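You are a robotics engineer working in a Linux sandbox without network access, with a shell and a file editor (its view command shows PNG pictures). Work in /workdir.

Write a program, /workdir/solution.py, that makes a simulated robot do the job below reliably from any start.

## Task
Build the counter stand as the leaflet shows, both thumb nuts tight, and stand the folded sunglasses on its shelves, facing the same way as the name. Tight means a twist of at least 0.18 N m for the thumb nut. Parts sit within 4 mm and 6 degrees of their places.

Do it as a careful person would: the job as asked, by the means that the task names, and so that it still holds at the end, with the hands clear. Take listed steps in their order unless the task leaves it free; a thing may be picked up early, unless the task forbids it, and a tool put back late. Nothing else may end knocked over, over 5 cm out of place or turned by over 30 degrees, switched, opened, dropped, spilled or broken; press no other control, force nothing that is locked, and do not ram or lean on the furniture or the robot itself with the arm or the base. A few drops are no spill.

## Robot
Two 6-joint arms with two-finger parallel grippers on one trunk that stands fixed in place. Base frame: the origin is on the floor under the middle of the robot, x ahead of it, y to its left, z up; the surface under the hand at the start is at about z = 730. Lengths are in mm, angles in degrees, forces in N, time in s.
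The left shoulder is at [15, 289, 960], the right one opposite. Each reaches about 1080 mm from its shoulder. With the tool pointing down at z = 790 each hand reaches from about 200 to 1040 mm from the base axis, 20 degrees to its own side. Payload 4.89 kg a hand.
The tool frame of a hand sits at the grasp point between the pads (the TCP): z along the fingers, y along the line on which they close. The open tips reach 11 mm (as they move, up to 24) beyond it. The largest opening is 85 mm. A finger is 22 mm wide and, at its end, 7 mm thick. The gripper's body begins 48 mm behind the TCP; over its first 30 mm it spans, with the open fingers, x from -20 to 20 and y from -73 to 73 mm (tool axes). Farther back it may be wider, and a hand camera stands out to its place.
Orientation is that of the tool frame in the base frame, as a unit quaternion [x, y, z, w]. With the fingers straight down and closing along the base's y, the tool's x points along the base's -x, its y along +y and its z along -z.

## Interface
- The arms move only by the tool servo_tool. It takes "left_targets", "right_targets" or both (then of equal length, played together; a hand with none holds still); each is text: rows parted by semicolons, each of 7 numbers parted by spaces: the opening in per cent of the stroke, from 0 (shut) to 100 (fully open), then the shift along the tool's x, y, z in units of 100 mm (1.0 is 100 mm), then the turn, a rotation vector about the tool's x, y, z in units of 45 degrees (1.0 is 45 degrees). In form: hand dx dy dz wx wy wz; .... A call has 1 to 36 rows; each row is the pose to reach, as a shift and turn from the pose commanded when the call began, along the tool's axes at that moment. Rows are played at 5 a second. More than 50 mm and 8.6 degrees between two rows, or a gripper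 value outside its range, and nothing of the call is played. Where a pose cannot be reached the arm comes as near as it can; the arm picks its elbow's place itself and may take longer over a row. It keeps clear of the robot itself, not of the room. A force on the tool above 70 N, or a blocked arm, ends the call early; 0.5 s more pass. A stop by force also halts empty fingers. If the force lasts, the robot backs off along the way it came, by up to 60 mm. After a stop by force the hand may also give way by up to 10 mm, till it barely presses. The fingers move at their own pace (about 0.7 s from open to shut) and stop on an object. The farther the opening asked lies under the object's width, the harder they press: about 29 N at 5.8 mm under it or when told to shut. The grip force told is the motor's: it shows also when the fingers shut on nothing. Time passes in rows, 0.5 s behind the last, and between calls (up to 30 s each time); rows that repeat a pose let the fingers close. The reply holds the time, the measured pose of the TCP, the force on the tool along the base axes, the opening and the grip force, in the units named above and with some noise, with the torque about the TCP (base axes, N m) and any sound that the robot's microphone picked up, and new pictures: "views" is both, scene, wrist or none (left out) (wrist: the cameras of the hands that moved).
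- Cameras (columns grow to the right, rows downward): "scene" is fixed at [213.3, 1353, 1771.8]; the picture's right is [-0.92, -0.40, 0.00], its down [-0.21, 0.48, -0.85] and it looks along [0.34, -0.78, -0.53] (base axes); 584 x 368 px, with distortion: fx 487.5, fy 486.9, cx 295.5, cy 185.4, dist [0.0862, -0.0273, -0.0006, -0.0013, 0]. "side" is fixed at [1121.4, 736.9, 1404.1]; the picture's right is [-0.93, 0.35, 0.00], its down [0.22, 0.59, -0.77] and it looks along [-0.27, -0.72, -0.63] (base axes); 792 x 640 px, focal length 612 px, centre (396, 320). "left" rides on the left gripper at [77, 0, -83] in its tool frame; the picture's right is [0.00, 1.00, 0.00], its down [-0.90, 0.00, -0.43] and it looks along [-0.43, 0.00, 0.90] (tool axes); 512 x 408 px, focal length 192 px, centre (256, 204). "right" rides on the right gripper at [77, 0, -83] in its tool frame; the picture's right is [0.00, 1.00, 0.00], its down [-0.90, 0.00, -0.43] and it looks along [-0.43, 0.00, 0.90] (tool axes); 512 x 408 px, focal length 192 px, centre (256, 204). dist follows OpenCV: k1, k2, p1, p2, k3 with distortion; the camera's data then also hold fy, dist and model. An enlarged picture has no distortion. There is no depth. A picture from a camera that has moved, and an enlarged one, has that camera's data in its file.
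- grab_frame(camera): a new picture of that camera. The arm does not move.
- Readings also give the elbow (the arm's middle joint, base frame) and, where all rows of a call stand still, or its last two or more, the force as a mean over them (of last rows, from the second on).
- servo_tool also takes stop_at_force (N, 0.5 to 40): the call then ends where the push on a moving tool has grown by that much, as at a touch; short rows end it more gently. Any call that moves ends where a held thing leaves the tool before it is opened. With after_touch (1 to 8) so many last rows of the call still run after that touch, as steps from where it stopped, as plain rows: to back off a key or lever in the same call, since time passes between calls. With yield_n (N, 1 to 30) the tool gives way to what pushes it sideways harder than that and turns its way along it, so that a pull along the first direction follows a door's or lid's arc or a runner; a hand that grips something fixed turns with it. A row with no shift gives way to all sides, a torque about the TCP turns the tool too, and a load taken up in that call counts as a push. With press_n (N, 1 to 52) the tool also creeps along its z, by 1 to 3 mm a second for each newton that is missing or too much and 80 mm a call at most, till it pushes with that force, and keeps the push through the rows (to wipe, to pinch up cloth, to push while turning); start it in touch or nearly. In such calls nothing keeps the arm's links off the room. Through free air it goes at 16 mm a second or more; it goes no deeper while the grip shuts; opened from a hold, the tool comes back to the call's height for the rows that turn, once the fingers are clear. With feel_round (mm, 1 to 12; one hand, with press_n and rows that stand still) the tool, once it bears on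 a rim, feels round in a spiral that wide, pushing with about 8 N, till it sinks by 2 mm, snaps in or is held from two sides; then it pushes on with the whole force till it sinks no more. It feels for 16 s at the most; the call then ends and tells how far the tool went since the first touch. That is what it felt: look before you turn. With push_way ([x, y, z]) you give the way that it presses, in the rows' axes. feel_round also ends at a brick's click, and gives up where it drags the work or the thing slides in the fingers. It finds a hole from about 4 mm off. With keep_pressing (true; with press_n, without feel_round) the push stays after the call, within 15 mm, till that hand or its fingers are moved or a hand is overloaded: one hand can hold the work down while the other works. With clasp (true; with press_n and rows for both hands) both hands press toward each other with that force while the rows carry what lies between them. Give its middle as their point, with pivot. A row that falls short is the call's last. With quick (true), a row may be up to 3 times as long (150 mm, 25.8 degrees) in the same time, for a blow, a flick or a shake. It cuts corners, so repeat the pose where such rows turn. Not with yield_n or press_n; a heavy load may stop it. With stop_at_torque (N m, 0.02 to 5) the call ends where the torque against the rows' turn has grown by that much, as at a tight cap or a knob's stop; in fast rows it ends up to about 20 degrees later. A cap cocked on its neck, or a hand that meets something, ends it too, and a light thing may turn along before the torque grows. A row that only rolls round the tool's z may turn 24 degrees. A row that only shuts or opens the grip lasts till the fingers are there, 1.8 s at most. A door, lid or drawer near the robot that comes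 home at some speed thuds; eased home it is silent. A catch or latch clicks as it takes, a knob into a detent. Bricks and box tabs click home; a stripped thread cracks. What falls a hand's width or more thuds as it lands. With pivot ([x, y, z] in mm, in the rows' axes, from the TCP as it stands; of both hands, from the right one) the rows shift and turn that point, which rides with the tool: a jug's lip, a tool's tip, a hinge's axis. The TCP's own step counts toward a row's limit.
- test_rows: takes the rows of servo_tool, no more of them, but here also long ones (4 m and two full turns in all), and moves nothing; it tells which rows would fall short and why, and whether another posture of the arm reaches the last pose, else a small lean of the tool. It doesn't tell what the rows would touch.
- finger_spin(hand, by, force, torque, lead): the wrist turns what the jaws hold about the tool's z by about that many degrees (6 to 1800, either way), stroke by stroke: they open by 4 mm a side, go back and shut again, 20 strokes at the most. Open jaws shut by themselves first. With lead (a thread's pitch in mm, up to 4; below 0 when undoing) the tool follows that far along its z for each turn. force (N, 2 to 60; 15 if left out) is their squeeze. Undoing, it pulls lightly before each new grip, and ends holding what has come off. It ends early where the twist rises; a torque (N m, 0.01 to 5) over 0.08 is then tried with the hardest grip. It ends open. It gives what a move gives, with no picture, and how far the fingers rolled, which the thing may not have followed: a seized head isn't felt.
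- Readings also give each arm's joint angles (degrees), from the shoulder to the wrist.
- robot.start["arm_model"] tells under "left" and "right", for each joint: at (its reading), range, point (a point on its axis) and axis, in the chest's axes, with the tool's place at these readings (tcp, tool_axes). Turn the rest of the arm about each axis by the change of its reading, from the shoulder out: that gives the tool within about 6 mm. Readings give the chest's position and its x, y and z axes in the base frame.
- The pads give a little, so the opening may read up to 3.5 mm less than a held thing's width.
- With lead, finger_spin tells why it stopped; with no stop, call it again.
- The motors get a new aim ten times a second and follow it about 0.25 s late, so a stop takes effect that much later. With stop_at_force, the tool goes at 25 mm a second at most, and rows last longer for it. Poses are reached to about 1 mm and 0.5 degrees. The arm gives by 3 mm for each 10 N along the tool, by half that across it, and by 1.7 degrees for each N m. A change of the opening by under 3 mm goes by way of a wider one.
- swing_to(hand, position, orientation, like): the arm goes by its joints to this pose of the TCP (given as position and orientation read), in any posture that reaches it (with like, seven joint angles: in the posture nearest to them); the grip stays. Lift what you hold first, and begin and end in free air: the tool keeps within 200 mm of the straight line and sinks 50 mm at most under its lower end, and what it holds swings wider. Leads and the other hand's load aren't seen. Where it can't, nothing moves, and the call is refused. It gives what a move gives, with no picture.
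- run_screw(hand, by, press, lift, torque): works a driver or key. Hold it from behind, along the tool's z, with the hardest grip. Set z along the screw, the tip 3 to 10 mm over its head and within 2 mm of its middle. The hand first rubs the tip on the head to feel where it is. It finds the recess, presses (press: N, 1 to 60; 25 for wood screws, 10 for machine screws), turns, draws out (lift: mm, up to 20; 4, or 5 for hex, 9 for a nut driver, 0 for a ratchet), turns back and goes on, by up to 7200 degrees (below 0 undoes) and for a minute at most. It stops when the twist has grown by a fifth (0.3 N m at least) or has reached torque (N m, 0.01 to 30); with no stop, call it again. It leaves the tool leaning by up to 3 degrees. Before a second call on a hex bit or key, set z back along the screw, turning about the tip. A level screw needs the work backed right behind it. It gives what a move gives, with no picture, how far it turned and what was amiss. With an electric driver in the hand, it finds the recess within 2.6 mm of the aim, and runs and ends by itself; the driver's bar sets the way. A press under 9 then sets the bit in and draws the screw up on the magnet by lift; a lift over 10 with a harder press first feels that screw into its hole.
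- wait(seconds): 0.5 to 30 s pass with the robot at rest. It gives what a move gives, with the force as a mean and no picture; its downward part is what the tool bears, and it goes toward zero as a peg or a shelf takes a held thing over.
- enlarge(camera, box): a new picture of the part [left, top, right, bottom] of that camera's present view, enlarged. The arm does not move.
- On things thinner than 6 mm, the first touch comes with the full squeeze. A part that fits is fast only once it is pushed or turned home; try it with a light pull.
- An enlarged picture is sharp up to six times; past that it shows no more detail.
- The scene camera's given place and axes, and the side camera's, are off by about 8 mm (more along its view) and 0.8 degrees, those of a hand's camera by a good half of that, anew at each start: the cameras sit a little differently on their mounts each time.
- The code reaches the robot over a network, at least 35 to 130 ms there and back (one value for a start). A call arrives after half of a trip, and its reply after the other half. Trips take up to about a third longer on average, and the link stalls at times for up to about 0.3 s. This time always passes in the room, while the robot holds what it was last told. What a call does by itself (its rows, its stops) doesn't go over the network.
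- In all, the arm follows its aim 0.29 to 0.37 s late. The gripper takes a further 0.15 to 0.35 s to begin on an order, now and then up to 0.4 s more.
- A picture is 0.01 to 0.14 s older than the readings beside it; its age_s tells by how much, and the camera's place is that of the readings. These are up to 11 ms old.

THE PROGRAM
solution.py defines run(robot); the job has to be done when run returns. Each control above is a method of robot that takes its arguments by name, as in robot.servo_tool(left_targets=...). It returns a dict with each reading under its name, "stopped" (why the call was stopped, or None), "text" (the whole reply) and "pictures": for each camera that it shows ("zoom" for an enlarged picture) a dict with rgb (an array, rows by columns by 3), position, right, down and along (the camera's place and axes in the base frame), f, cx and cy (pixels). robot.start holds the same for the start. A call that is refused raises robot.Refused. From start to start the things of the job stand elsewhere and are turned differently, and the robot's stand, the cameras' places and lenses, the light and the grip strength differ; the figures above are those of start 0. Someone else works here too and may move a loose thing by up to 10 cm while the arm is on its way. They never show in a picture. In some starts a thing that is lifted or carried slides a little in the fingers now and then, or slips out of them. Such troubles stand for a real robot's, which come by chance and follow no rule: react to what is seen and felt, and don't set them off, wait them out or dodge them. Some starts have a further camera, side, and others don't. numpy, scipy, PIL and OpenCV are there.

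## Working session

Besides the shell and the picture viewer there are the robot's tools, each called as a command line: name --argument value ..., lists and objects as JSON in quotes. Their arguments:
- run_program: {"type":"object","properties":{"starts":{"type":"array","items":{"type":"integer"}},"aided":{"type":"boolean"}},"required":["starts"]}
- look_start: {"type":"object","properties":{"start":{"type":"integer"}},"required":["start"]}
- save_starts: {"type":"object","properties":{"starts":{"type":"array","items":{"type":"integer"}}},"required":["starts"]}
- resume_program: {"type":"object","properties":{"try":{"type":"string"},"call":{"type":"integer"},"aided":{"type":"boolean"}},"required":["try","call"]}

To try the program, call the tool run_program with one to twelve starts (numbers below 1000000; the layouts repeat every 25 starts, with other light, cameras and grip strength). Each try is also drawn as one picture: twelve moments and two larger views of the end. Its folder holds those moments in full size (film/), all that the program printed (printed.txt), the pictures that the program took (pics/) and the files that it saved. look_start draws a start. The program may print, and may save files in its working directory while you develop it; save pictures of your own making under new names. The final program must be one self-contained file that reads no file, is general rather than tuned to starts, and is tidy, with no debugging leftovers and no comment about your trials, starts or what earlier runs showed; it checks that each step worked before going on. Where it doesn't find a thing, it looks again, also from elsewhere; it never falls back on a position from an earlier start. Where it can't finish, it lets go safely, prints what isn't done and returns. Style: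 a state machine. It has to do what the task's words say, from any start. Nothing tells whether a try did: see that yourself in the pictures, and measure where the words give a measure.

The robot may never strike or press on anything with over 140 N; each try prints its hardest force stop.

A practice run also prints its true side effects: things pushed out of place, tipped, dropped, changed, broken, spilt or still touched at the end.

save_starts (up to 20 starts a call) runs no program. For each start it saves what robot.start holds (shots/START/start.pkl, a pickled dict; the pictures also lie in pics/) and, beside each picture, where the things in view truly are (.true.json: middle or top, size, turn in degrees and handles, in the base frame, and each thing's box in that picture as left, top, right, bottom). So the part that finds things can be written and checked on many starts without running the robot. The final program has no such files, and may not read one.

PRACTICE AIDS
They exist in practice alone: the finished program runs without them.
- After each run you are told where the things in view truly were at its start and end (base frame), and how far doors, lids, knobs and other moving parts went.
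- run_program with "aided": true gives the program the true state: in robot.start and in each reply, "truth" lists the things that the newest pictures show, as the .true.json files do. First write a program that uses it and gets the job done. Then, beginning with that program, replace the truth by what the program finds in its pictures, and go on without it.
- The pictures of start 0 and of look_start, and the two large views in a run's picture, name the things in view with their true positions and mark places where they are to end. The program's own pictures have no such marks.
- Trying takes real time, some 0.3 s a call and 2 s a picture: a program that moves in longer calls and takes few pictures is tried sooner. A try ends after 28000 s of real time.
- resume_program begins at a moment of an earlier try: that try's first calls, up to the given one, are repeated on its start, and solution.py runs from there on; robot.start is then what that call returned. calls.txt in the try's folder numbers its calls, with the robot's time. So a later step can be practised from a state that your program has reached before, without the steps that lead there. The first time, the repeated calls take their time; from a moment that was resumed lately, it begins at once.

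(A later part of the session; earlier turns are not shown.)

run_program --starts '[300,301,302,303,304,305,306,307,308,309,310,311]'

```text
start 300: the program ran to its end; ended at 1183 s after 613 calls; force stops 0; side effects: none; picture: runs/024_start300/film.png
truly, at the start (base frame, mm): concrete foot middle [832.0, -104.0, 748.0], turned 71.0 degrees; short maple post middle [733.0, 236.0, 787.0], turned -86.0 degrees; small shelf middle [760.0, -460.0, 740.0], turned 105.0 degrees; sample sunglasses middle [639.0, -13.0, 752.0], turned -98.0 degrees; long maple post middle [740.0, 146.0, 814.0], turned -86.0 degrees; small shelf middle [949.0, -441.0, 740.0], turned -92.0 degrees; sample sunglasses middle [677.0, -167.0, 751.0], turned -90.0 degrees; grooved upright middle [808.0, 241.0, 825.0], turned -86.0 degrees; grooved upright middle [815.0, 152.0, 825.0], turned 94.0 degrees; mirror panel middle [890.0, 202.0, 801.0], turned -86.0 degrees; name board middle [1116.0, -389.0, 746.0], turned -117.0 degrees; thumb nut middle [637.0, -238.0, 738.0], turned -61.0 degrees; thumb nut middle [654.0, -422.0, 738.0], turned -154.0 degrees; white sample sunglasses right temple middle [691.0, -171.0, 756.0], turned to 87.6 degrees (shut 88.0, open 0.0); white sample sunglasses left temple middle [686.0, -163.0, 756.0], turned to 88.0 degrees (shut 88.0, open 0.0); orange sample sunglasses left temple middle [648.0, -11.0, 757.0], turned to 88.0 degrees (shut 88.0, open 0.0)
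truly, at the end (base frame, mm): concrete foot middle [832.0, -104.0, 748.0], turned 71.0 degrees; short maple post middle [810.0, -189.0, 789.0], turned 161.0 degrees; small shelf middle [831.0, -196.0, 818.0], turned 71.0 degrees; sample sunglasses middle [851.0, -205.0, 835.0], turned 72.0 degrees; long maple post middle [868.0, -23.0, 816.0], turned -19.0 degrees; small shelf middle [889.0, -30.0, 873.0], turned 71.0 degrees; sample sunglasses middle [908.0, -39.0, 889.0], turned 72.0 degrees; grooved upright middle [807.0, -30.0, 827.0], turned -109.0 degrees; grooved upright middle [767.0, -147.0, 827.0], turned 72.0 degrees; mirror panel middle [786.0, -89.0, 831.0], turned -109.0 degrees; name board middle [787.0, -88.0, 920.0], turned 71.0 degrees; thumb nut middle [870.0, -23.0, 891.0], turned 2.0 degrees; thumb nut middle [812.0, -190.0, 836.0], turned 93.0 degrees
truly, parts that move: white sample sunglasses right temple turns from 88 (shut) to 0 (open) degrees: 87.6 at the start, 87.6 to 88 on the way, 87.6 at the end; white sample sunglasses left temple turns from 88 (shut) to 0 (open) degrees: 88 at the start, 88 to 88 on the way, 88 at the end; orange sample sunglasses left temple turns from 88 (shut) to 0 (open) degrees: 88 at the start, 88 to 88 on the way, 88 at the end; orange sample sunglasses right temple turns from 88 (shut) to 0 (open) degrees: 87.6 at the start, 87.6 to 88 on the way, 87.6 at the end
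The stand is built and the sunglasses stand on it.

start 301: the program ran to its end; ended at 1314 s after 645 calls; force stops 0; side effects: none; picture: runs/024_start301/film.png
truly, at the start (base frame, mm): concrete foot middle [877.0, -65.0, 748.0], turned 96.0 degrees; short maple post middle [796.0, 369.0, 787.0], turned -79.0 degrees; small shelf middle [752.0, -398.0, 740.0], turned -131.0 degrees; sample sunglasses middle [643.0, 37.0, 752.0], turned -86.0 degrees; long maple post middle [813.0, 281.0, 814.0], turned -79.0 degrees; small shelf middle [946.0, -379.0, 740.0], turned 67.0 degrees; sample sunglasses middle [686.0, -95.0, 751.0], turned -87.0 degrees; grooved upright middle [870.0, 383.0, 825.0], turned -79.0 degrees; grooved upright middle [886.0, 295.0, 825.0], turned 101.0 degrees; mirror panel middle [955.0, 353.0, 801.0], turned -79.0 degrees; name board middle [1092.0, -254.0, 746.0], turned -130.0 degrees; thumb nut middle [750.0, 61.0, 738.0], turned -53.0 degrees; thumb nut middle [703.0, -214.0, 738.0], turned -103.0 degrees; white sample sunglasses right temple middle [700.0, -99.0, 756.0], turned to 87.6 degrees (shut 88.0, open 0.0); white sample sunglasses left temple middle [694.0, -91.0, 756.0], turned to 88.0 degrees (shut 88.0, open 0.0); orange sample sunglasses right temple middle [658.0, 35.0, 757.0], turned to 87.6 degrees (shut 88.0, open 0.0)
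truly, at the end (base frame, mm): concrete foot middle [877.0, -65.0, 748.0], turned 96.0 degrees; short maple post middle [893.0, -151.0, 789.0], turned 6.0 degrees; small shelf middle [915.0, -149.0, 818.0], turned 96.0 degrees; sample sunglasses middle [935.0, -148.0, 835.0], turned 97.0 degrees; long maple post middle [875.0, 23.0, 816.0], turned -174.0 degrees; small shelf middle [897.0, 27.0, 873.0], turned 98.0 degrees; sample sunglasses middle [918.0, 28.0, 889.0], turned 99.0 degrees; grooved upright middle [823.0, -8.0, 827.0], turned -84.0 degrees; grooved upright middle [836.0, -131.0, 827.0], turned 96.0 degrees; mirror panel middle [830.0, -71.0, 831.0], turned -84.0 degrees; name board middle [830.0, -70.0, 920.0], turned 96.0 degrees; thumb nut middle [877.0, 24.0, 891.0], turned -92.0 degrees; thumb nut middle [895.0, -151.0, 836.0], turned 58.0 degrees
truly, parts that move: white sample sunglasses right temple turns from 88 (shut) to 0 (open) degrees: 87.6 at the start, 87.6 to 88 on the way, 87.6 at the end; white sample sunglasses left temple turns from 88 (shut) to 0 (open) degrees: 88 at the start, 88 to 88 on the way, 88 at the end; orange sample sunglasses right temple turns from 88 (shut) to 0 (open) degrees: 87.6 at the start, 87.6 to 88 on the way, 87.6 at the end; orange sample sunglasses left temple turns from 88 (shut) to 0 (open) degrees: 88 at the start, 88 to 88 on the way, 88 at the end
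mount: the shelf slipped out of the hand
The stand is built and the sunglasses stand on it.

start 302: the program ran to its end; ended at 1111 s after 588 calls; force stops 0; side effects: none; picture: runs/024_start302/film.png
truly, at the start (base frame, mm): concrete foot middle [830.0, -75.0, 748.0], turned 107.0 degrees; short maple post middle [677.0, 256.0, 787.0], turned -66.0 degrees; small shelf middle [757.0, -516.0, 740.0], turned -43.0 degrees; sample sunglasses middle [631.0, -69.0, 752.0], turned -88.0 degrees; long maple post middle [713.0, 173.0, 814.0], turned -66.0 degrees; small shelf middle [897.0, -380.0, 740.0], turned -89.0 degrees; sample sunglasses middle [669.0, -244.0, 751.0], turned -84.0 degrees; grooved upright middle [746.0, 286.0, 825.0], turned -66.0 degrees; grooved upright middle [782.0, 203.0, 825.0], turned 114.0 degrees; mirror panel middle [836.0, 276.0, 801.0], turned -66.0 degrees; name board middle [1067.0, -334.0, 746.0], turned -157.0 degrees; thumb nut middle [816.0, -345.0, 738.0], turned 69.0 degrees; thumb nut middle [729.0, -334.0, 738.0], turned 173.0 degrees; white sample sunglasses left temple middle [678.0, -239.0, 756.0], turned to 88.0 degrees (shut 88.0, open 0.0); white sample sunglasses right temple middle [684.0, -247.0, 756.0], turned to 87.6 degrees (shut 88.0, open 0.0); drilled block middle [761.0, 243.0, 743.0], turned -66.0 degrees
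truly, at the end (base frame, mm): concrete foot middle [830.0, -75.0, 748.0], turned 107.0 degrees; short maple post middle [862.0, -158.0, 789.0], turned -163.0 degrees; small shelf middle [883.0, -152.0, 818.0], turned 106.0 degrees; sample sunglasses middle [902.0, -146.0, 835.0], turned 107.0 degrees; long maple post middle [812.0, 11.0, 816.0], turned 107.0 degrees; small shelf middle [833.0, 17.0, 873.0], turned 106.0 degrees; sample sunglasses middle [852.0, 22.0, 889.0], turned 107.0 degrees; grooved upright middle [801.0, -149.0, 827.0], turned 107.0 degrees; grooved upright middle [766.0, -30.0, 827.0], turned -73.0 degrees; mirror panel middle [784.0, -90.0, 831.0], turned -74.0 degrees; name board middle [784.0, -88.0, 920.0], turned 107.0 degrees; thumb nut middle [814.0, 12.0, 891.0], turned 85.0 degrees; thumb nut middle [863.0, -158.0, 836.0], turned -55.0 degrees
truly, parts that move: white sample sunglasses left temple turns from 88 (shut) to 0 (open) degrees: 88 at the start, 88 to 88 on the way, 88 at the end; white sample sunglasses right temple turns from 88 (shut) to 0 (open) degrees: 87.6 at the start, 87.6 to 88 on the way, 87.6 at the end; orange sample sunglasses right temple turns from 88 (shut) to 0 (open) degrees: 87.6 at the start, 87.6 to 88 on the way, 87.6 at the end; orange sample sunglasses left temple turns from 88 (shut) to 0 (open) degrees: 88 at the start, 88 to 88 on the way, 88 at the end
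take: the shelf is no longer between the fingers
The stand is built and the sunglasses stand on it.

start 303: the program ran to its end; ended at 1220 s after 614 calls; force stops 0; side effects: none; picture: runs/024_start303/film.png
truly, at the start (base frame, mm): concrete foot middle [852.0, -107.0, 748.0], turned -90.0 degrees; short maple post middle [779.0, 290.0, 787.0], turned -95.0 degrees; small shelf middle [761.0, -425.0, 740.0], turned -175.0 degrees; sample sunglasses middle [703.0, -25.0, 752.0], turned -104.0 degrees; long maple post middle [770.0, 200.0, 814.0], turned -95.0 degrees; small shelf middle [1024.0, -129.0, 740.0], turned 39.0 degrees; sample sunglasses middle [665.0, -204.0, 751.0], turned -121.0 degrees; grooved upright middle [853.0, 283.0, 825.0], turned -95.0 degrees; grooved upright middle [845.0, 193.0, 825.0], turned 85.0 degrees; mirror panel middle [927.0, 231.0, 801.0], turned -95.0 degrees; name board middle [1049.0, -285.0, 746.0], turned 4.0 degrees; thumb nut middle [745.0, -242.0, 738.0], turned 127.0 degrees; thumb nut middle [841.0, -333.0, 738.0], turned -108.0 degrees; white sample sunglasses right temple middle [675.0, -214.0, 756.0], turned to 87.6 degrees (shut 88.0, open 0.0); white sample sunglasses left temple middle [674.0, -205.0, 756.0], turned to 88.0 degrees (shut 88.0, open 0.0); orange sample sunglasses right temple middle [716.0, -33.0, 757.0], turned to 87.6 degrees (shut 88.0, open 0.0)
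truly, at the end (base frame, mm): concrete foot middle [852.0, -107.0, 748.0], turned -90.0 degrees; short maple post middle [845.0, -19.0, 789.0], turned -180.0 degrees; small shelf middle [823.0, -19.0, 818.0], turned -90.0 degrees; sample sunglasses middle [803.0, -19.0, 835.0], turned -89.0 degrees; long maple post middle [845.0, -195.0, 816.0], turned -90.0 degrees; small shelf middle [823.0, -195.0, 873.0], turned -89.0 degrees; sample sunglasses middle [802.0, -195.0, 889.0], turned -88.0 degrees; grooved upright middle [899.0, -45.0, 827.0], turned -90.0 degrees; grooved upright middle [900.0, -169.0, 827.0], turned 90.0 degrees; mirror panel middle [899.0, -107.0, 831.0], turned -90.0 degrees; name board middle [900.0, -106.0, 920.0], turned -90.0 degrees; thumb nut middle [843.0, -194.0, 891.0], turned 106.0 degrees; thumb nut middle [843.0, -19.0, 836.0], turned 180.0 degrees
truly, parts that move: white sample sunglasses right temple turns from 88 (shut) to 0 (open) degrees: 87.6 at the start, 87.6 to 88 on the way, 87.6 at the end; white sample sunglasses left temple turns from 88 (shut) to 0 (open) degrees: 88 at the start, 88 to 88 on the way, 88 at the end; orange sample sunglasses right temple turns from 88 (shut) to 0 (open) degrees: 87.6 at the start, 87.6 to 88 on the way, 87.6 at the end; orange sample sunglasses left temple turns from 88 (shut) to 0 (open) degrees: 88 at the start, 88 to 88 on the way, 88 at the end
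The stand is built and the sunglasses stand on it.

start 304: the program ran to its end; ended at 1637 s after 801 calls; force stops 0; side effects: none; picture: runs/024_start304/film.png
truly, at the start (base frame, mm): concrete foot middle [882.0, -177.0, 748.0], turned -2.0 degrees; short maple post middle [767.0, 251.0, 787.0], turned -98.0 degrees; small shelf middle [783.0, -370.0, 740.0], turned -82.0 degrees; sample sunglasses middle [631.0, -112.0, 752.0], turned -88.0 degrees; long maple post middle [754.0, 162.0, 814.0], turned -98.0 degrees; small shelf middle [944.0, -425.0, 740.0], turned -109.0 degrees; sample sunglasses middle [683.0, -198.0, 751.0], turned -89.0 degrees; grooved upright middle [841.0, 241.0, 825.0], turned -98.0 degrees; grooved upright middle [829.0, 151.0, 825.0], turned 82.0 degrees; mirror panel middle [913.0, 185.0, 801.0], turned -98.0 degrees; name board middle [1100.0, -356.0, 746.0], turned 126.0 degrees; thumb nut middle [707.0, -498.0, 738.0], turned -26.0 degrees; thumb nut middle [663.0, -327.0, 738.0], turned -103.0 degrees; orange sample sunglasses left temple middle [640.0, -108.0, 757.0], turned to 88.0 degrees (shut 88.0, open 0.0); orange sample sunglasses right temple middle [646.0, -115.0, 757.0], turned to 87.6 degrees (shut 88.0, open 0.0); white sample sunglasses right temple middle [698.0, -202.0, 756.0], turned to 87.6 degrees (shut 88.0, open 0.0)
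truly, at the end (base frame, mm): concrete foot middle [882.0, -177.0, 748.0], turned -2.0 degrees; short maple post middle [794.0, -181.0, 789.0], turned -92.0 degrees; small shelf middle [793.0, -203.0, 818.0], turned -2.0 degrees; sample sunglasses middle [792.0, -223.0, 835.0], turned -2.0 degrees; long maple post middle [970.0, -188.0, 816.0], turned -92.0 degrees; small shelf middle [969.0, -210.0, 873.0], turned -3.0 degrees; sample sunglasses middle [967.0, -230.0, 889.0], turned -2.0 degrees; grooved upright middle [822.0, -127.0, 827.0], turned -2.0 degrees; grooved upright middle [946.0, -131.0, 827.0], turned 179.0 degrees; mirror panel middle [883.0, -130.0, 831.0], turned -2.0 degrees; name board middle [883.0, -130.0, 920.0], turned -2.0 degrees; thumb nut middle [794.0, -182.0, 836.0], turned 3.0 degrees; thumb nut middle [970.0, -190.0, 891.0], turned -96.0 degrees
truly, parts that move: orange sample sunglasses left temple turns from 88 (shut) to 0 (open) degrees: 88 at the start, 88 to 88 on the way, 88 at the end; orange sample sunglasses right temple turns from 88 (shut) to 0 (open) degrees: 87.6 at the start, 87.6 to 88 on the way, 87.6 at the end; white sample sunglasses right temple turns from 88 (shut) to 0 (open) degrees: 87.6 at the start, 87.4 to 88 on the way, 87.6 at the end; white sample sunglasses left temple turns from 88 (shut) to 0 (open) degrees: 88 at the start, 88 to 88 on the way, 88 at the end
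mount: the board slipped out of the hand
take: the left hand met something
The stand is built and the sunglasses stand on it.

start 305: the program ran to its end; ended at 1112 s after 591 calls; force stops 0; side effects: none; picture: runs/024_start305/film.png
truly, at the start (base frame, mm): concrete foot middle [851.0, -104.0, 748.0], turned -91.0 degrees; short maple post middle [755.0, 228.0, 787.0], turned -88.0 degrees; small shelf middle [775.0, -359.0, 740.0], turned -8.0 degrees; sample sunglasses middle [637.0, -70.0, 752.0], turned -77.0 degrees; long maple post middle [759.0, 138.0, 814.0], turned -88.0 degrees; small shelf middle [1060.0, -248.0, 740.0], turned -176.0 degrees; sample sunglasses middle [660.0, -223.0, 751.0], turned -114.0 degrees; grooved upright middle [830.0, 232.0, 825.0], turned -88.0 degrees; grooved upright middle [834.0, 142.0, 825.0], turned 92.0 degrees; mirror panel middle [910.0, 190.0, 801.0], turned -88.0 degrees; name board middle [1041.0, -467.0, 746.0], turned -68.0 degrees; thumb nut middle [651.0, -468.0, 738.0], turned 11.0 degrees; thumb nut middle [746.0, -159.0, 738.0], turned 174.0 degrees; white sample sunglasses right temple middle [671.0, -233.0, 756.0], turned to 87.6 degrees (shut 88.0, open 0.0); white sample sunglasses left temple middle [670.0, -223.0, 756.0], turned to 88.0 degrees (shut 88.0, open 0.0); orange sample sunglasses right temple middle [651.0, -70.0, 757.0], turned to 87.6 degrees (shut 88.0, open 0.0)
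truly, at the end (base frame, mm): concrete foot middle [851.0, -104.0, 748.0], turned -91.0 degrees; short maple post middle [846.0, -16.0, 789.0], turned -91.0 degrees; small shelf middle [824.0, -15.0, 818.0], turned -92.0 degrees; sample sunglasses middle [803.0, -15.0, 835.0], turned -91.0 degrees; long maple post middle [842.0, -191.0, 816.0], turned 179.0 degrees; small shelf middle [819.0, -191.0, 873.0], turned -91.0 degrees; sample sunglasses middle [800.0, -190.0, 889.0], turned -91.0 degrees; grooved upright middle [900.0, -43.0, 827.0], turned -91.0 degrees; grooved upright middle [898.0, -167.0, 827.0], turned 89.0 degrees; mirror panel middle [898.0, -105.0, 831.0], turned -91.0 degrees; name board middle [899.0, -104.0, 920.0], turned -91.0 degrees; thumb nut middle [845.0, -16.0, 836.0], turned -9.0 degrees; thumb nut middle [840.0, -191.0, 891.0], turned 168.0 degrees
truly, parts that move: white sample sunglasses right temple turns from 88 (shut) to 0 (open) degrees: 87.6 at the start, 87.6 to 88 on the way, 87.6 at the end; white sample sunglasses left temple turns from 88 (shut) to 0 (open) degrees: 88 at the start, 88 to 88 on the way, 88 at the end; orange sample sunglasses right temple turns from 88 (shut) to 0 (open) degrees: 87.6 at the start, 87.6 to 88 on the way, 87.6 at the end; orange sample sunglasses left temple turns from 88 (shut) to 0 (open) degrees: 88 at the start, 88 to 88 on the way, 88 at the end
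The stand is built and the sunglasses stand on it.

start 306: the program ran to its end; ended at 1175 s after 614 calls; force stops 0; side effects: none; picture: runs/024_start306/film.png
truly, at the start (base frame, mm): concrete foot middle [882.0, -125.0, 748.0], turned -100.0 degrees; short maple post middle [677.0, 276.0, 787.0], turned -93.0 degrees; small shelf middle [774.0, -444.0, 740.0], turned -76.0 degrees; sample sunglasses middle [724.0, 43.0, 752.0], turned -61.0 degrees; long maple post middle [673.0, 186.0, 814.0], turned -93.0 degrees; small shelf middle [897.0, -429.0, 740.0], turned -94.0 degrees; sample sunglasses middle [731.0, -262.0, 751.0], turned -97.0 degrees; grooved upright middle [752.0, 273.0, 825.0], turned -93.0 degrees; grooved upright middle [748.0, 183.0, 825.0], turned 87.0 degrees; mirror panel middle [828.0, 224.0, 801.0], turned -93.0 degrees; name board middle [1038.0, -437.0, 746.0], turned -9.0 degrees; thumb nut middle [733.0, -147.0, 738.0], turned -175.0 degrees; thumb nut middle [642.0, -173.0, 738.0], turned 157.0 degrees; drilled block middle [747.0, 228.0, 743.0], turned -93.0 degrees; white sample sunglasses right temple middle [745.0, -268.0, 756.0], turned to 87.6 degrees (shut 88.0, open 0.0); white sample sunglasses left temple middle [741.0, -259.0, 756.0], turned to 88.0 degrees (shut 88.0, open 0.0)
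truly, at the end (base frame, mm): concrete foot middle [882.0, -125.0, 748.0], turned -100.0 degrees; short maple post middle [890.0, -37.0, 789.0], turned -10.0 degrees; small shelf middle [869.0, -33.0, 818.0], turned -100.0 degrees; sample sunglasses middle [848.0, -29.0, 835.0], turned -99.0 degrees; long maple post middle [860.0, -210.0, 816.0], turned -100.0 degrees; small shelf middle [838.0, -206.0, 873.0], turned -100.0 degrees; sample sunglasses middle [818.0, -203.0, 889.0], turned -100.0 degrees; grooved upright middle [940.0, -71.0, 827.0], turned -100.0 degrees; grooved upright middle [918.0, -194.0, 827.0], turned 80.0 degrees; mirror panel middle [929.0, -132.0, 831.0], turned -100.0 degrees; name board middle [929.0, -132.0, 920.0], turned -100.0 degrees; thumb nut middle [889.0, -36.0, 836.0], turned 157.0 degrees; thumb nut middle [858.0, -209.0, 891.0], turned -88.0 degrees
truly, parts that move: white sample sunglasses right temple turns from 88 (shut) to 0 (open) degrees: 87.6 at the start, 87.6 to 88 on the way, 87.6 at the end; white sample sunglasses left temple turns from 88 (shut) to 0 (open) degrees: 88 at the start, 88 to 88 on the way, 88 at the end; orange sample sunglasses right temple turns from 88 (shut) to 0 (open) degrees: 87.6 at the start, 87.6 to 88 on the way, 87.6 at the end; orange sample sunglasses left temple turns from 88 (shut) to 0 (open) degrees: 88 at the start, 88 to 88 on the way, 88 at the end
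mount: the nut slipped out of the hand
The stand is built and the sunglasses stand on it.

start 307: the program ran to its end; ended at 1225 s after 666 calls; force stops 0; side effects: none; picture: runs/024_start307/film.png
truly, at the start (base frame, mm): concrete foot middle [839.0, -2.0, 748.0], turned -94.0 degrees; short maple post middle [807.0, 344.0, 787.0], turned -76.0 degrees; small shelf middle [739.0, -355.0, 740.0], turned 112.0 degrees; sample sunglasses middle [703.0, 115.0, 752.0], turned -110.0 degrees; long maple post middle [828.0, 257.0, 814.0], turned -76.0 degrees; small shelf middle [932.0, -380.0, 740.0], turned -76.0 degrees; sample sunglasses middle [663.0, -91.0, 751.0], turned -70.0 degrees; grooved upright middle [880.0, 362.0, 825.0], turned -76.0 degrees; grooved upright middle [901.0, 275.0, 825.0], turned 104.0 degrees; mirror panel middle [966.0, 337.0, 801.0], turned -76.0 degrees; name board middle [1065.0, -163.0, 746.0], turned 73.0 degrees; thumb nut middle [793.0, -212.0, 738.0], turned -115.0 degrees; thumb nut middle [740.0, -482.0, 738.0], turned -160.0 degrees; orange sample sunglasses left temple middle [713.0, 116.0, 757.0], turned to 88.0 degrees (shut 88.0, open 0.0); orange sample sunglasses right temple middle [715.0, 107.0, 757.0], turned to 87.6 degrees (shut 88.0, open 0.0); white sample sunglasses right temple middle [678.0, -90.0, 756.0], turned to 87.6 degrees (shut 88.0, open 0.0)
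truly, at the end (base frame, mm): concrete foot middle [839.0, -2.0, 748.0], turned -94.0 degrees; short maple post middle [838.0, 86.0, 789.0], turned -94.0 degrees; small shelf middle [804.0, -87.0, 873.0], turned -94.0 degrees; sample sunglasses middle [794.0, 92.0, 835.0], turned -94.0 degrees; long maple post middle [826.0, -89.0, 816.0], turned -94.0 degrees; small shelf middle [816.0, 88.0, 818.0], turned -94.0 degrees; sample sunglasses middle [784.0, -87.0, 889.0], turned -93.0 degrees; grooved upright middle [891.0, 57.0, 827.0], turned -93.0 degrees; grooved upright middle [883.0, -67.0, 827.0], turned 86.0 degrees; mirror panel middle [887.0, -5.0, 831.0], turned -94.0 degrees; name board middle [887.0, -5.0, 920.0], turned -94.0 degrees; thumb nut middle [824.0, -89.0, 891.0], turned -174.0 degrees; thumb nut middle [836.0, 87.0, 836.0], turned -98.0 degrees
truly, parts that move: orange sample sunglasses left temple turns from 88 (shut) to 0 (open) degrees: 88 at the start, 88 to 88 on the way, 88 at the end; orange sample sunglasses right temple turns from 88 (shut) to 0 (open) degrees: 87.6 at the start, 87.6 to 88 on the way, 87.6 at the end; white sample sunglasses right temple turns from 88 (shut) to 0 (open) degrees: 87.6 at the start, 87.6 to 88 on the way, 87.6 at the end; white sample sunglasses left temple turns from 88 (shut) to 0 (open) degrees: 88 at the start, 88 to 88 on the way, 88 at the end
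take: the right hand met something
The stand is built and the sunglasses stand on it.

start 308: the program ran to its end; ended at 1207 s after 624 calls; force stops 0; side effects: none; picture: runs/024_start308/film.png
truly, at the start (base frame, mm): concrete foot middle [848.0, -50.0, 748.0], turned -90.0 degrees; short maple post middle [738.0, 279.0, 787.0], turned -95.0 degrees; small shelf middle [778.0, -412.0, 740.0], turned 69.0 degrees; sample sunglasses middle [706.0, 23.0, 752.0], turned -79.0 degrees; long maple post middle [730.0, 189.0, 814.0], turned -95.0 degrees; small shelf middle [944.0, -342.0, 740.0], turned 66.0 degrees; sample sunglasses middle [649.0, -166.0, 751.0], turned -110.0 degrees; grooved upright middle [812.0, 273.0, 825.0], turned -95.0 degrees; grooved upright middle [805.0, 183.0, 825.0], turned 85.0 degrees; mirror panel middle [887.0, 221.0, 801.0], turned -95.0 degrees; name board middle [1031.0, -134.0, 746.0], turned 23.0 degrees; thumb nut middle [741.0, -92.0, 738.0], turned 70.0 degrees; thumb nut middle [731.0, -259.0, 738.0], turned 134.0 degrees; white sample sunglasses right temple middle [661.0, -174.0, 756.0], turned to 87.6 degrees (shut 88.0, open 0.0); white sample sunglasses left temple middle [659.0, -165.0, 756.0], turned to 88.0 degrees (shut 88.0, open 0.0); orange sample sunglasses left temple middle [714.0, 29.0, 757.0], turned to 88.0 degrees (shut 88.0, open 0.0)
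truly, at the end (base frame, mm): concrete foot middle [848.0, -50.0, 748.0], turned -90.0 degrees; short maple post middle [841.0, 38.0, 789.0], turned -90.0 degrees; small shelf middle [820.0, 39.0, 818.0], turned -90.0 degrees; sample sunglasses middle [799.0, 38.0, 835.0], turned -90.0 degrees; long maple post middle [840.0, -138.0, 816.0], turned -90.0 degrees; small shelf middle [818.0, -137.0, 873.0], turned -90.0 degrees; sample sunglasses middle [798.0, -138.0, 889.0], turned -89.0 degrees; grooved upright middle [896.0, 12.0, 827.0], turned -90.0 degrees; grooved upright middle [896.0, -112.0, 827.0], turned 90.0 degrees; mirror panel middle [895.0, -51.0, 831.0], turned -90.0 degrees; name board middle [895.0, -50.0, 920.0], turned -90.0 degrees; thumb nut middle [838.0, -138.0, 891.0], turned 75.0 degrees; thumb nut middle [840.0, 38.0, 836.0], turned 91.0 degrees
truly, parts that move: white sample sunglasses right temple turns from 88 (shut) to 0 (open) degrees: 87.6 at the start, 87.6 to 88 on the way, 87.6 at the end; white sample sunglasses left temple turns from 88 (shut) to 0 (open) degrees: 88 at the start, 88 to 88 on the way, 88 at the end; orange sample sunglasses left temple turns from 88 (shut) to 0 (open) degrees: 88 at the start, 88 to 88 on the way, 88 at the end; orange sample sunglasses right temple turns from 88 (shut) to 0 (open) degrees: 87.6 at the start, 87.6 to 88 on the way, 87.6 at the end
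take: the board is no longer between the fingers
The stand is built and the sunglasses stand on it.

start 309: the program ran to its end; ended at 563 s after 277 calls; force stops 0; side effects: stand nut on the floor; picture: runs/024_start309/film.png
truly, at the start (base frame, mm): concrete foot middle [852.0, -65.0, 748.0], turned 91.0 degrees; short maple post middle [767.0, 265.0, 787.0], turned -75.0 degrees; small shelf middle [873.0, -409.0, 740.0], turned -37.0 degrees; sample sunglasses middle [710.0, 33.0, 752.0], turned -83.0 degrees; long maple post middle [790.0, 178.0, 814.0], turned -75.0 degrees; small shelf middle [1023.0, -221.0, 740.0], turned 174.0 degrees; sample sunglasses middle [686.0, -263.0, 751.0], turned -87.0 degrees; grooved upright middle [840.0, 285.0, 825.0], turned -75.0 degrees; grooved upright middle [863.0, 198.0, 825.0], turned 105.0 degrees; mirror panel middle [927.0, 261.0, 801.0], turned -75.0 degrees; name board middle [1049.0, -80.0, 746.0], turned -92.0 degrees; thumb nut middle [652.0, -428.0, 738.0], turned -132.0 degrees; thumb nut middle [744.0, -205.0, 738.0], turned 153.0 degrees; white sample sunglasses right temple middle [700.0, -266.0, 756.0], turned to 87.6 degrees (shut 88.0, open 0.0); white sample sunglasses left temple middle [694.0, -259.0, 756.0], turned to 88.0 degrees (shut 88.0, open 0.0)
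truly, at the end (base frame, mm): concrete foot middle [852.0, -65.0, 748.0], turned 91.0 degrees; short maple post middle [859.0, -153.0, 789.0], turned -89.0 degrees; small shelf middle [881.0, -153.0, 817.0], turned 91.0 degrees; sample sunglasses middle [710.0, 33.0, 752.0], turned -83.0 degrees; long maple post middle [858.0, 23.0, 816.0], turned -179.0 degrees; small shelf middle [881.0, 23.0, 872.0], turned 91.0 degrees; sample sunglasses middle [686.0, -263.0, 751.0], turned -87.0 degrees; grooved upright middle [840.0, 285.0, 825.0], turned -75.0 degrees; grooved upright middle [863.0, 198.0, 825.0], turned 105.0 degrees; mirror panel middle [927.0, 261.0, 801.0], turned -75.0 degrees; name board middle [1049.0, -80.0, 746.0], turned -92.0 degrees; thumb nut middle [967.0, -721.0, 9.0], turned -144.0 degrees; thumb nut middle [744.0, -205.0, 738.0], turned 153.0 degrees
truly, parts that move: white sample sunglasses right temple turns from 88 (shut) to 0 (open) degrees: 87.6 at the start, 87.6 to 87.6 on the way, 87.6 at the end; white sample sunglasses left temple turns from 88 (shut) to 0 (open) degrees: 88 at the start, 88 to 88 on the way, 88 at the end; orange sample sunglasses right temple turns from 88 (shut) to 0 (open) degrees: 87.6 at the start, 87.6 to 87.6 on the way, 87.6 at the end; orange sample sunglasses left temple turns from 88 (shut) to 0 (open) degrees: 88 at the start, 88 to 88 on the way, 88 at the end
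mount: the nut slipped out of the hand
Not done: nut, nut, upright, upright, mirror, board, orange glasses, white glasses

start 310: the program ran to its end; ended at 1228 s after 611 calls; force stops 0; side effects: none; picture: runs/024_start310/film.png
truly, at the start (base frame, mm): concrete foot middle [811.0, -24.0, 748.0], turned -81.0 degrees; short maple post middle [756.0, 318.0, 787.0], turned -72.0 degrees; small shelf middle [981.0, -71.0, 740.0], turned 106.0 degrees; sample sunglasses middle [669.0, 80.0, 752.0], turned -77.0 degrees; long maple post middle [785.0, 232.0, 814.0], turned -72.0 degrees; small shelf middle [881.0, -360.0, 740.0], turned 148.0 degrees; sample sunglasses middle [653.0, -101.0, 751.0], turned -75.0 degrees; grooved upright middle [828.0, 341.0, 825.0], turned -72.0 degrees; grooved upright middle [856.0, 256.0, 825.0], turned 108.0 degrees; mirror panel middle [916.0, 323.0, 801.0], turned -72.0 degrees; name board middle [1038.0, -386.0, 746.0], turned -107.0 degrees; thumb nut middle [704.0, -343.0, 738.0], turned 154.0 degrees; thumb nut middle [755.0, -263.0, 738.0], turned -9.0 degrees; white sample sunglasses right temple middle [668.0, -101.0, 756.0], turned to 87.6 degrees (shut 88.0, open 0.0); white sample sunglasses left temple middle [661.0, -95.0, 756.0], turned to 88.0 degrees (shut 88.0, open 0.0); orange sample sunglasses left temple middle [676.0, 85.0, 757.0], turned to 88.0 degrees (shut 88.0, open 0.0)
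truly, at the end (base frame, mm): concrete foot middle [811.0, -24.0, 748.0], turned -81.0 degrees; short maple post middle [791.0, 61.0, 789.0], turned -81.0 degrees; small shelf middle [794.0, -115.0, 873.0], turned -82.0 degrees; sample sunglasses middle [749.0, 56.0, 835.0], turned -83.0 degrees; long maple post middle [816.0, -112.0, 816.0], turned -82.0 degrees; small shelf middle [770.0, 58.0, 818.0], turned -82.0 degrees; sample sunglasses middle [774.0, -119.0, 889.0], turned -80.0 degrees; grooved upright middle [849.0, 44.0, 827.0], turned -81.0 degrees; grooved upright middle [867.0, -79.0, 827.0], turned 99.0 degrees; mirror panel middle [859.0, -17.0, 831.0], turned -82.0 degrees; name board middle [858.0, -17.0, 920.0], turned -81.0 degrees; thumb nut middle [814.0, -112.0, 891.0], turned 75.0 degrees; thumb nut middle [790.0, 61.0, 836.0], turned -174.0 degrees
truly, parts that move: white sample sunglasses right temple turns from 88 (shut) to 0 (open) degrees: 87.6 at the start, 87.6 to 88 on the way, 87.6 at the end; white sample sunglasses left temple turns from 88 (shut) to 0 (open) degrees: 88 at the start, 88 to 88 on the way, 88 at the end; orange sample sunglasses left temple turns from 88 (shut) to 0 (open) degrees: 88 at the start, 88 to 88 on the way, 88 at the end; orange sample sunglasses right temple turns from 88 (shut) to 0 (open) degrees: 87.6 at the start, 87.6 to 87.6 on the way, 87.6 at the end
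mount: the upright slipped out of the hand
The stand is built and the sunglasses stand on it.

start 311: the program ran to its end; ended at 1212 s after 637 calls; force stops 0; side effects: none; picture: runs/024_start311/film.png
truly, at the start (base frame, mm): concrete foot middle [812.0, -32.0, 748.0], turned -83.0 degrees; short maple post middle [687.0, 379.0, 787.0], turned -105.0 degrees; small shelf middle [849.0, -434.0, 740.0], turned 8.0 degrees; sample sunglasses middle [646.0, 100.0, 752.0], turned -93.0 degrees; long maple post middle [664.0, 292.0, 814.0], turned -105.0 degrees; small shelf middle [1049.0, -76.0, 740.0], turned -138.0 degrees; sample sunglasses middle [692.0, -139.0, 751.0], turned -100.0 degrees; grooved upright middle [760.0, 361.0, 825.0], turned -105.0 degrees; grooved upright middle [737.0, 273.0, 825.0], turned 75.0 degrees; mirror panel middle [824.0, 297.0, 801.0], turned -105.0 degrees; name board middle [984.0, -288.0, 746.0], turned 8.0 degrees; thumb nut middle [630.0, -72.0, 738.0], turned -176.0 degrees; thumb nut middle [642.0, -304.0, 738.0], turned 52.0 degrees; orange sample sunglasses left temple middle [655.0, 103.0, 757.0], turned to 88.0 degrees (shut 88.0, open 0.0); orange sample sunglasses right temple middle [660.0, 95.0, 757.0], turned to 87.6 degrees (shut 88.0, open 0.0); white sample sunglasses right temple middle [706.0, -145.0, 756.0], turned to 87.6 degrees (shut 88.0, open 0.0)
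truly, at the end (base frame, mm): concrete foot middle [812.0, -32.0, 748.0], turned -83.0 degrees; short maple post middle [794.0, 55.0, 789.0], turned -83.0 degrees; small shelf middle [773.0, 52.0, 818.0], turned -83.0 degrees; sample sunglasses middle [753.0, 50.0, 835.0], turned -82.0 degrees; long maple post middle [814.0, -120.0, 816.0], turned -83.0 degrees; small shelf middle [792.0, -122.0, 873.0], turned -83.0 degrees; sample sunglasses middle [773.0, -125.0, 889.0], turned -83.0 degrees; grooved upright middle [852.0, 35.0, 827.0], turned -84.0 degrees; grooved upright middle [867.0, -88.0, 827.0], turned 97.0 degrees; mirror panel middle [860.0, -28.0, 831.0], turned 97.0 degrees; name board middle [859.0, -27.0, 920.0], turned -83.0 degrees; thumb nut middle [793.0, 55.0, 836.0], turned 162.0 degrees; thumb nut middle [812.0, -120.0, 891.0], turned -33.0 degrees
truly, parts that move: orange sample sunglasses left temple turns from 88 (shut) to 0 (open) degrees: 88 at the start, 88 to 88 on the way, 88 at the end; orange sample sunglasses right temple turns from 88 (shut) to 0 (open) degrees: 87.6 at the start, 87.6 to 88 on the way, 87.6 at the end; white sample sunglasses right temple turns from 88 (shut) to 0 (open) degrees: 87.6 at the start, 87.6 to 88 on the way, 87.6 at the end; white sample sunglasses left temple turns from 88 (shut) to 0 (open) degrees: 88 at the start, 88 to 88 on the way, 88 at the end
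take: the nut is no longer between the fingers
The stand is built and the sunglasses stand on it.
```

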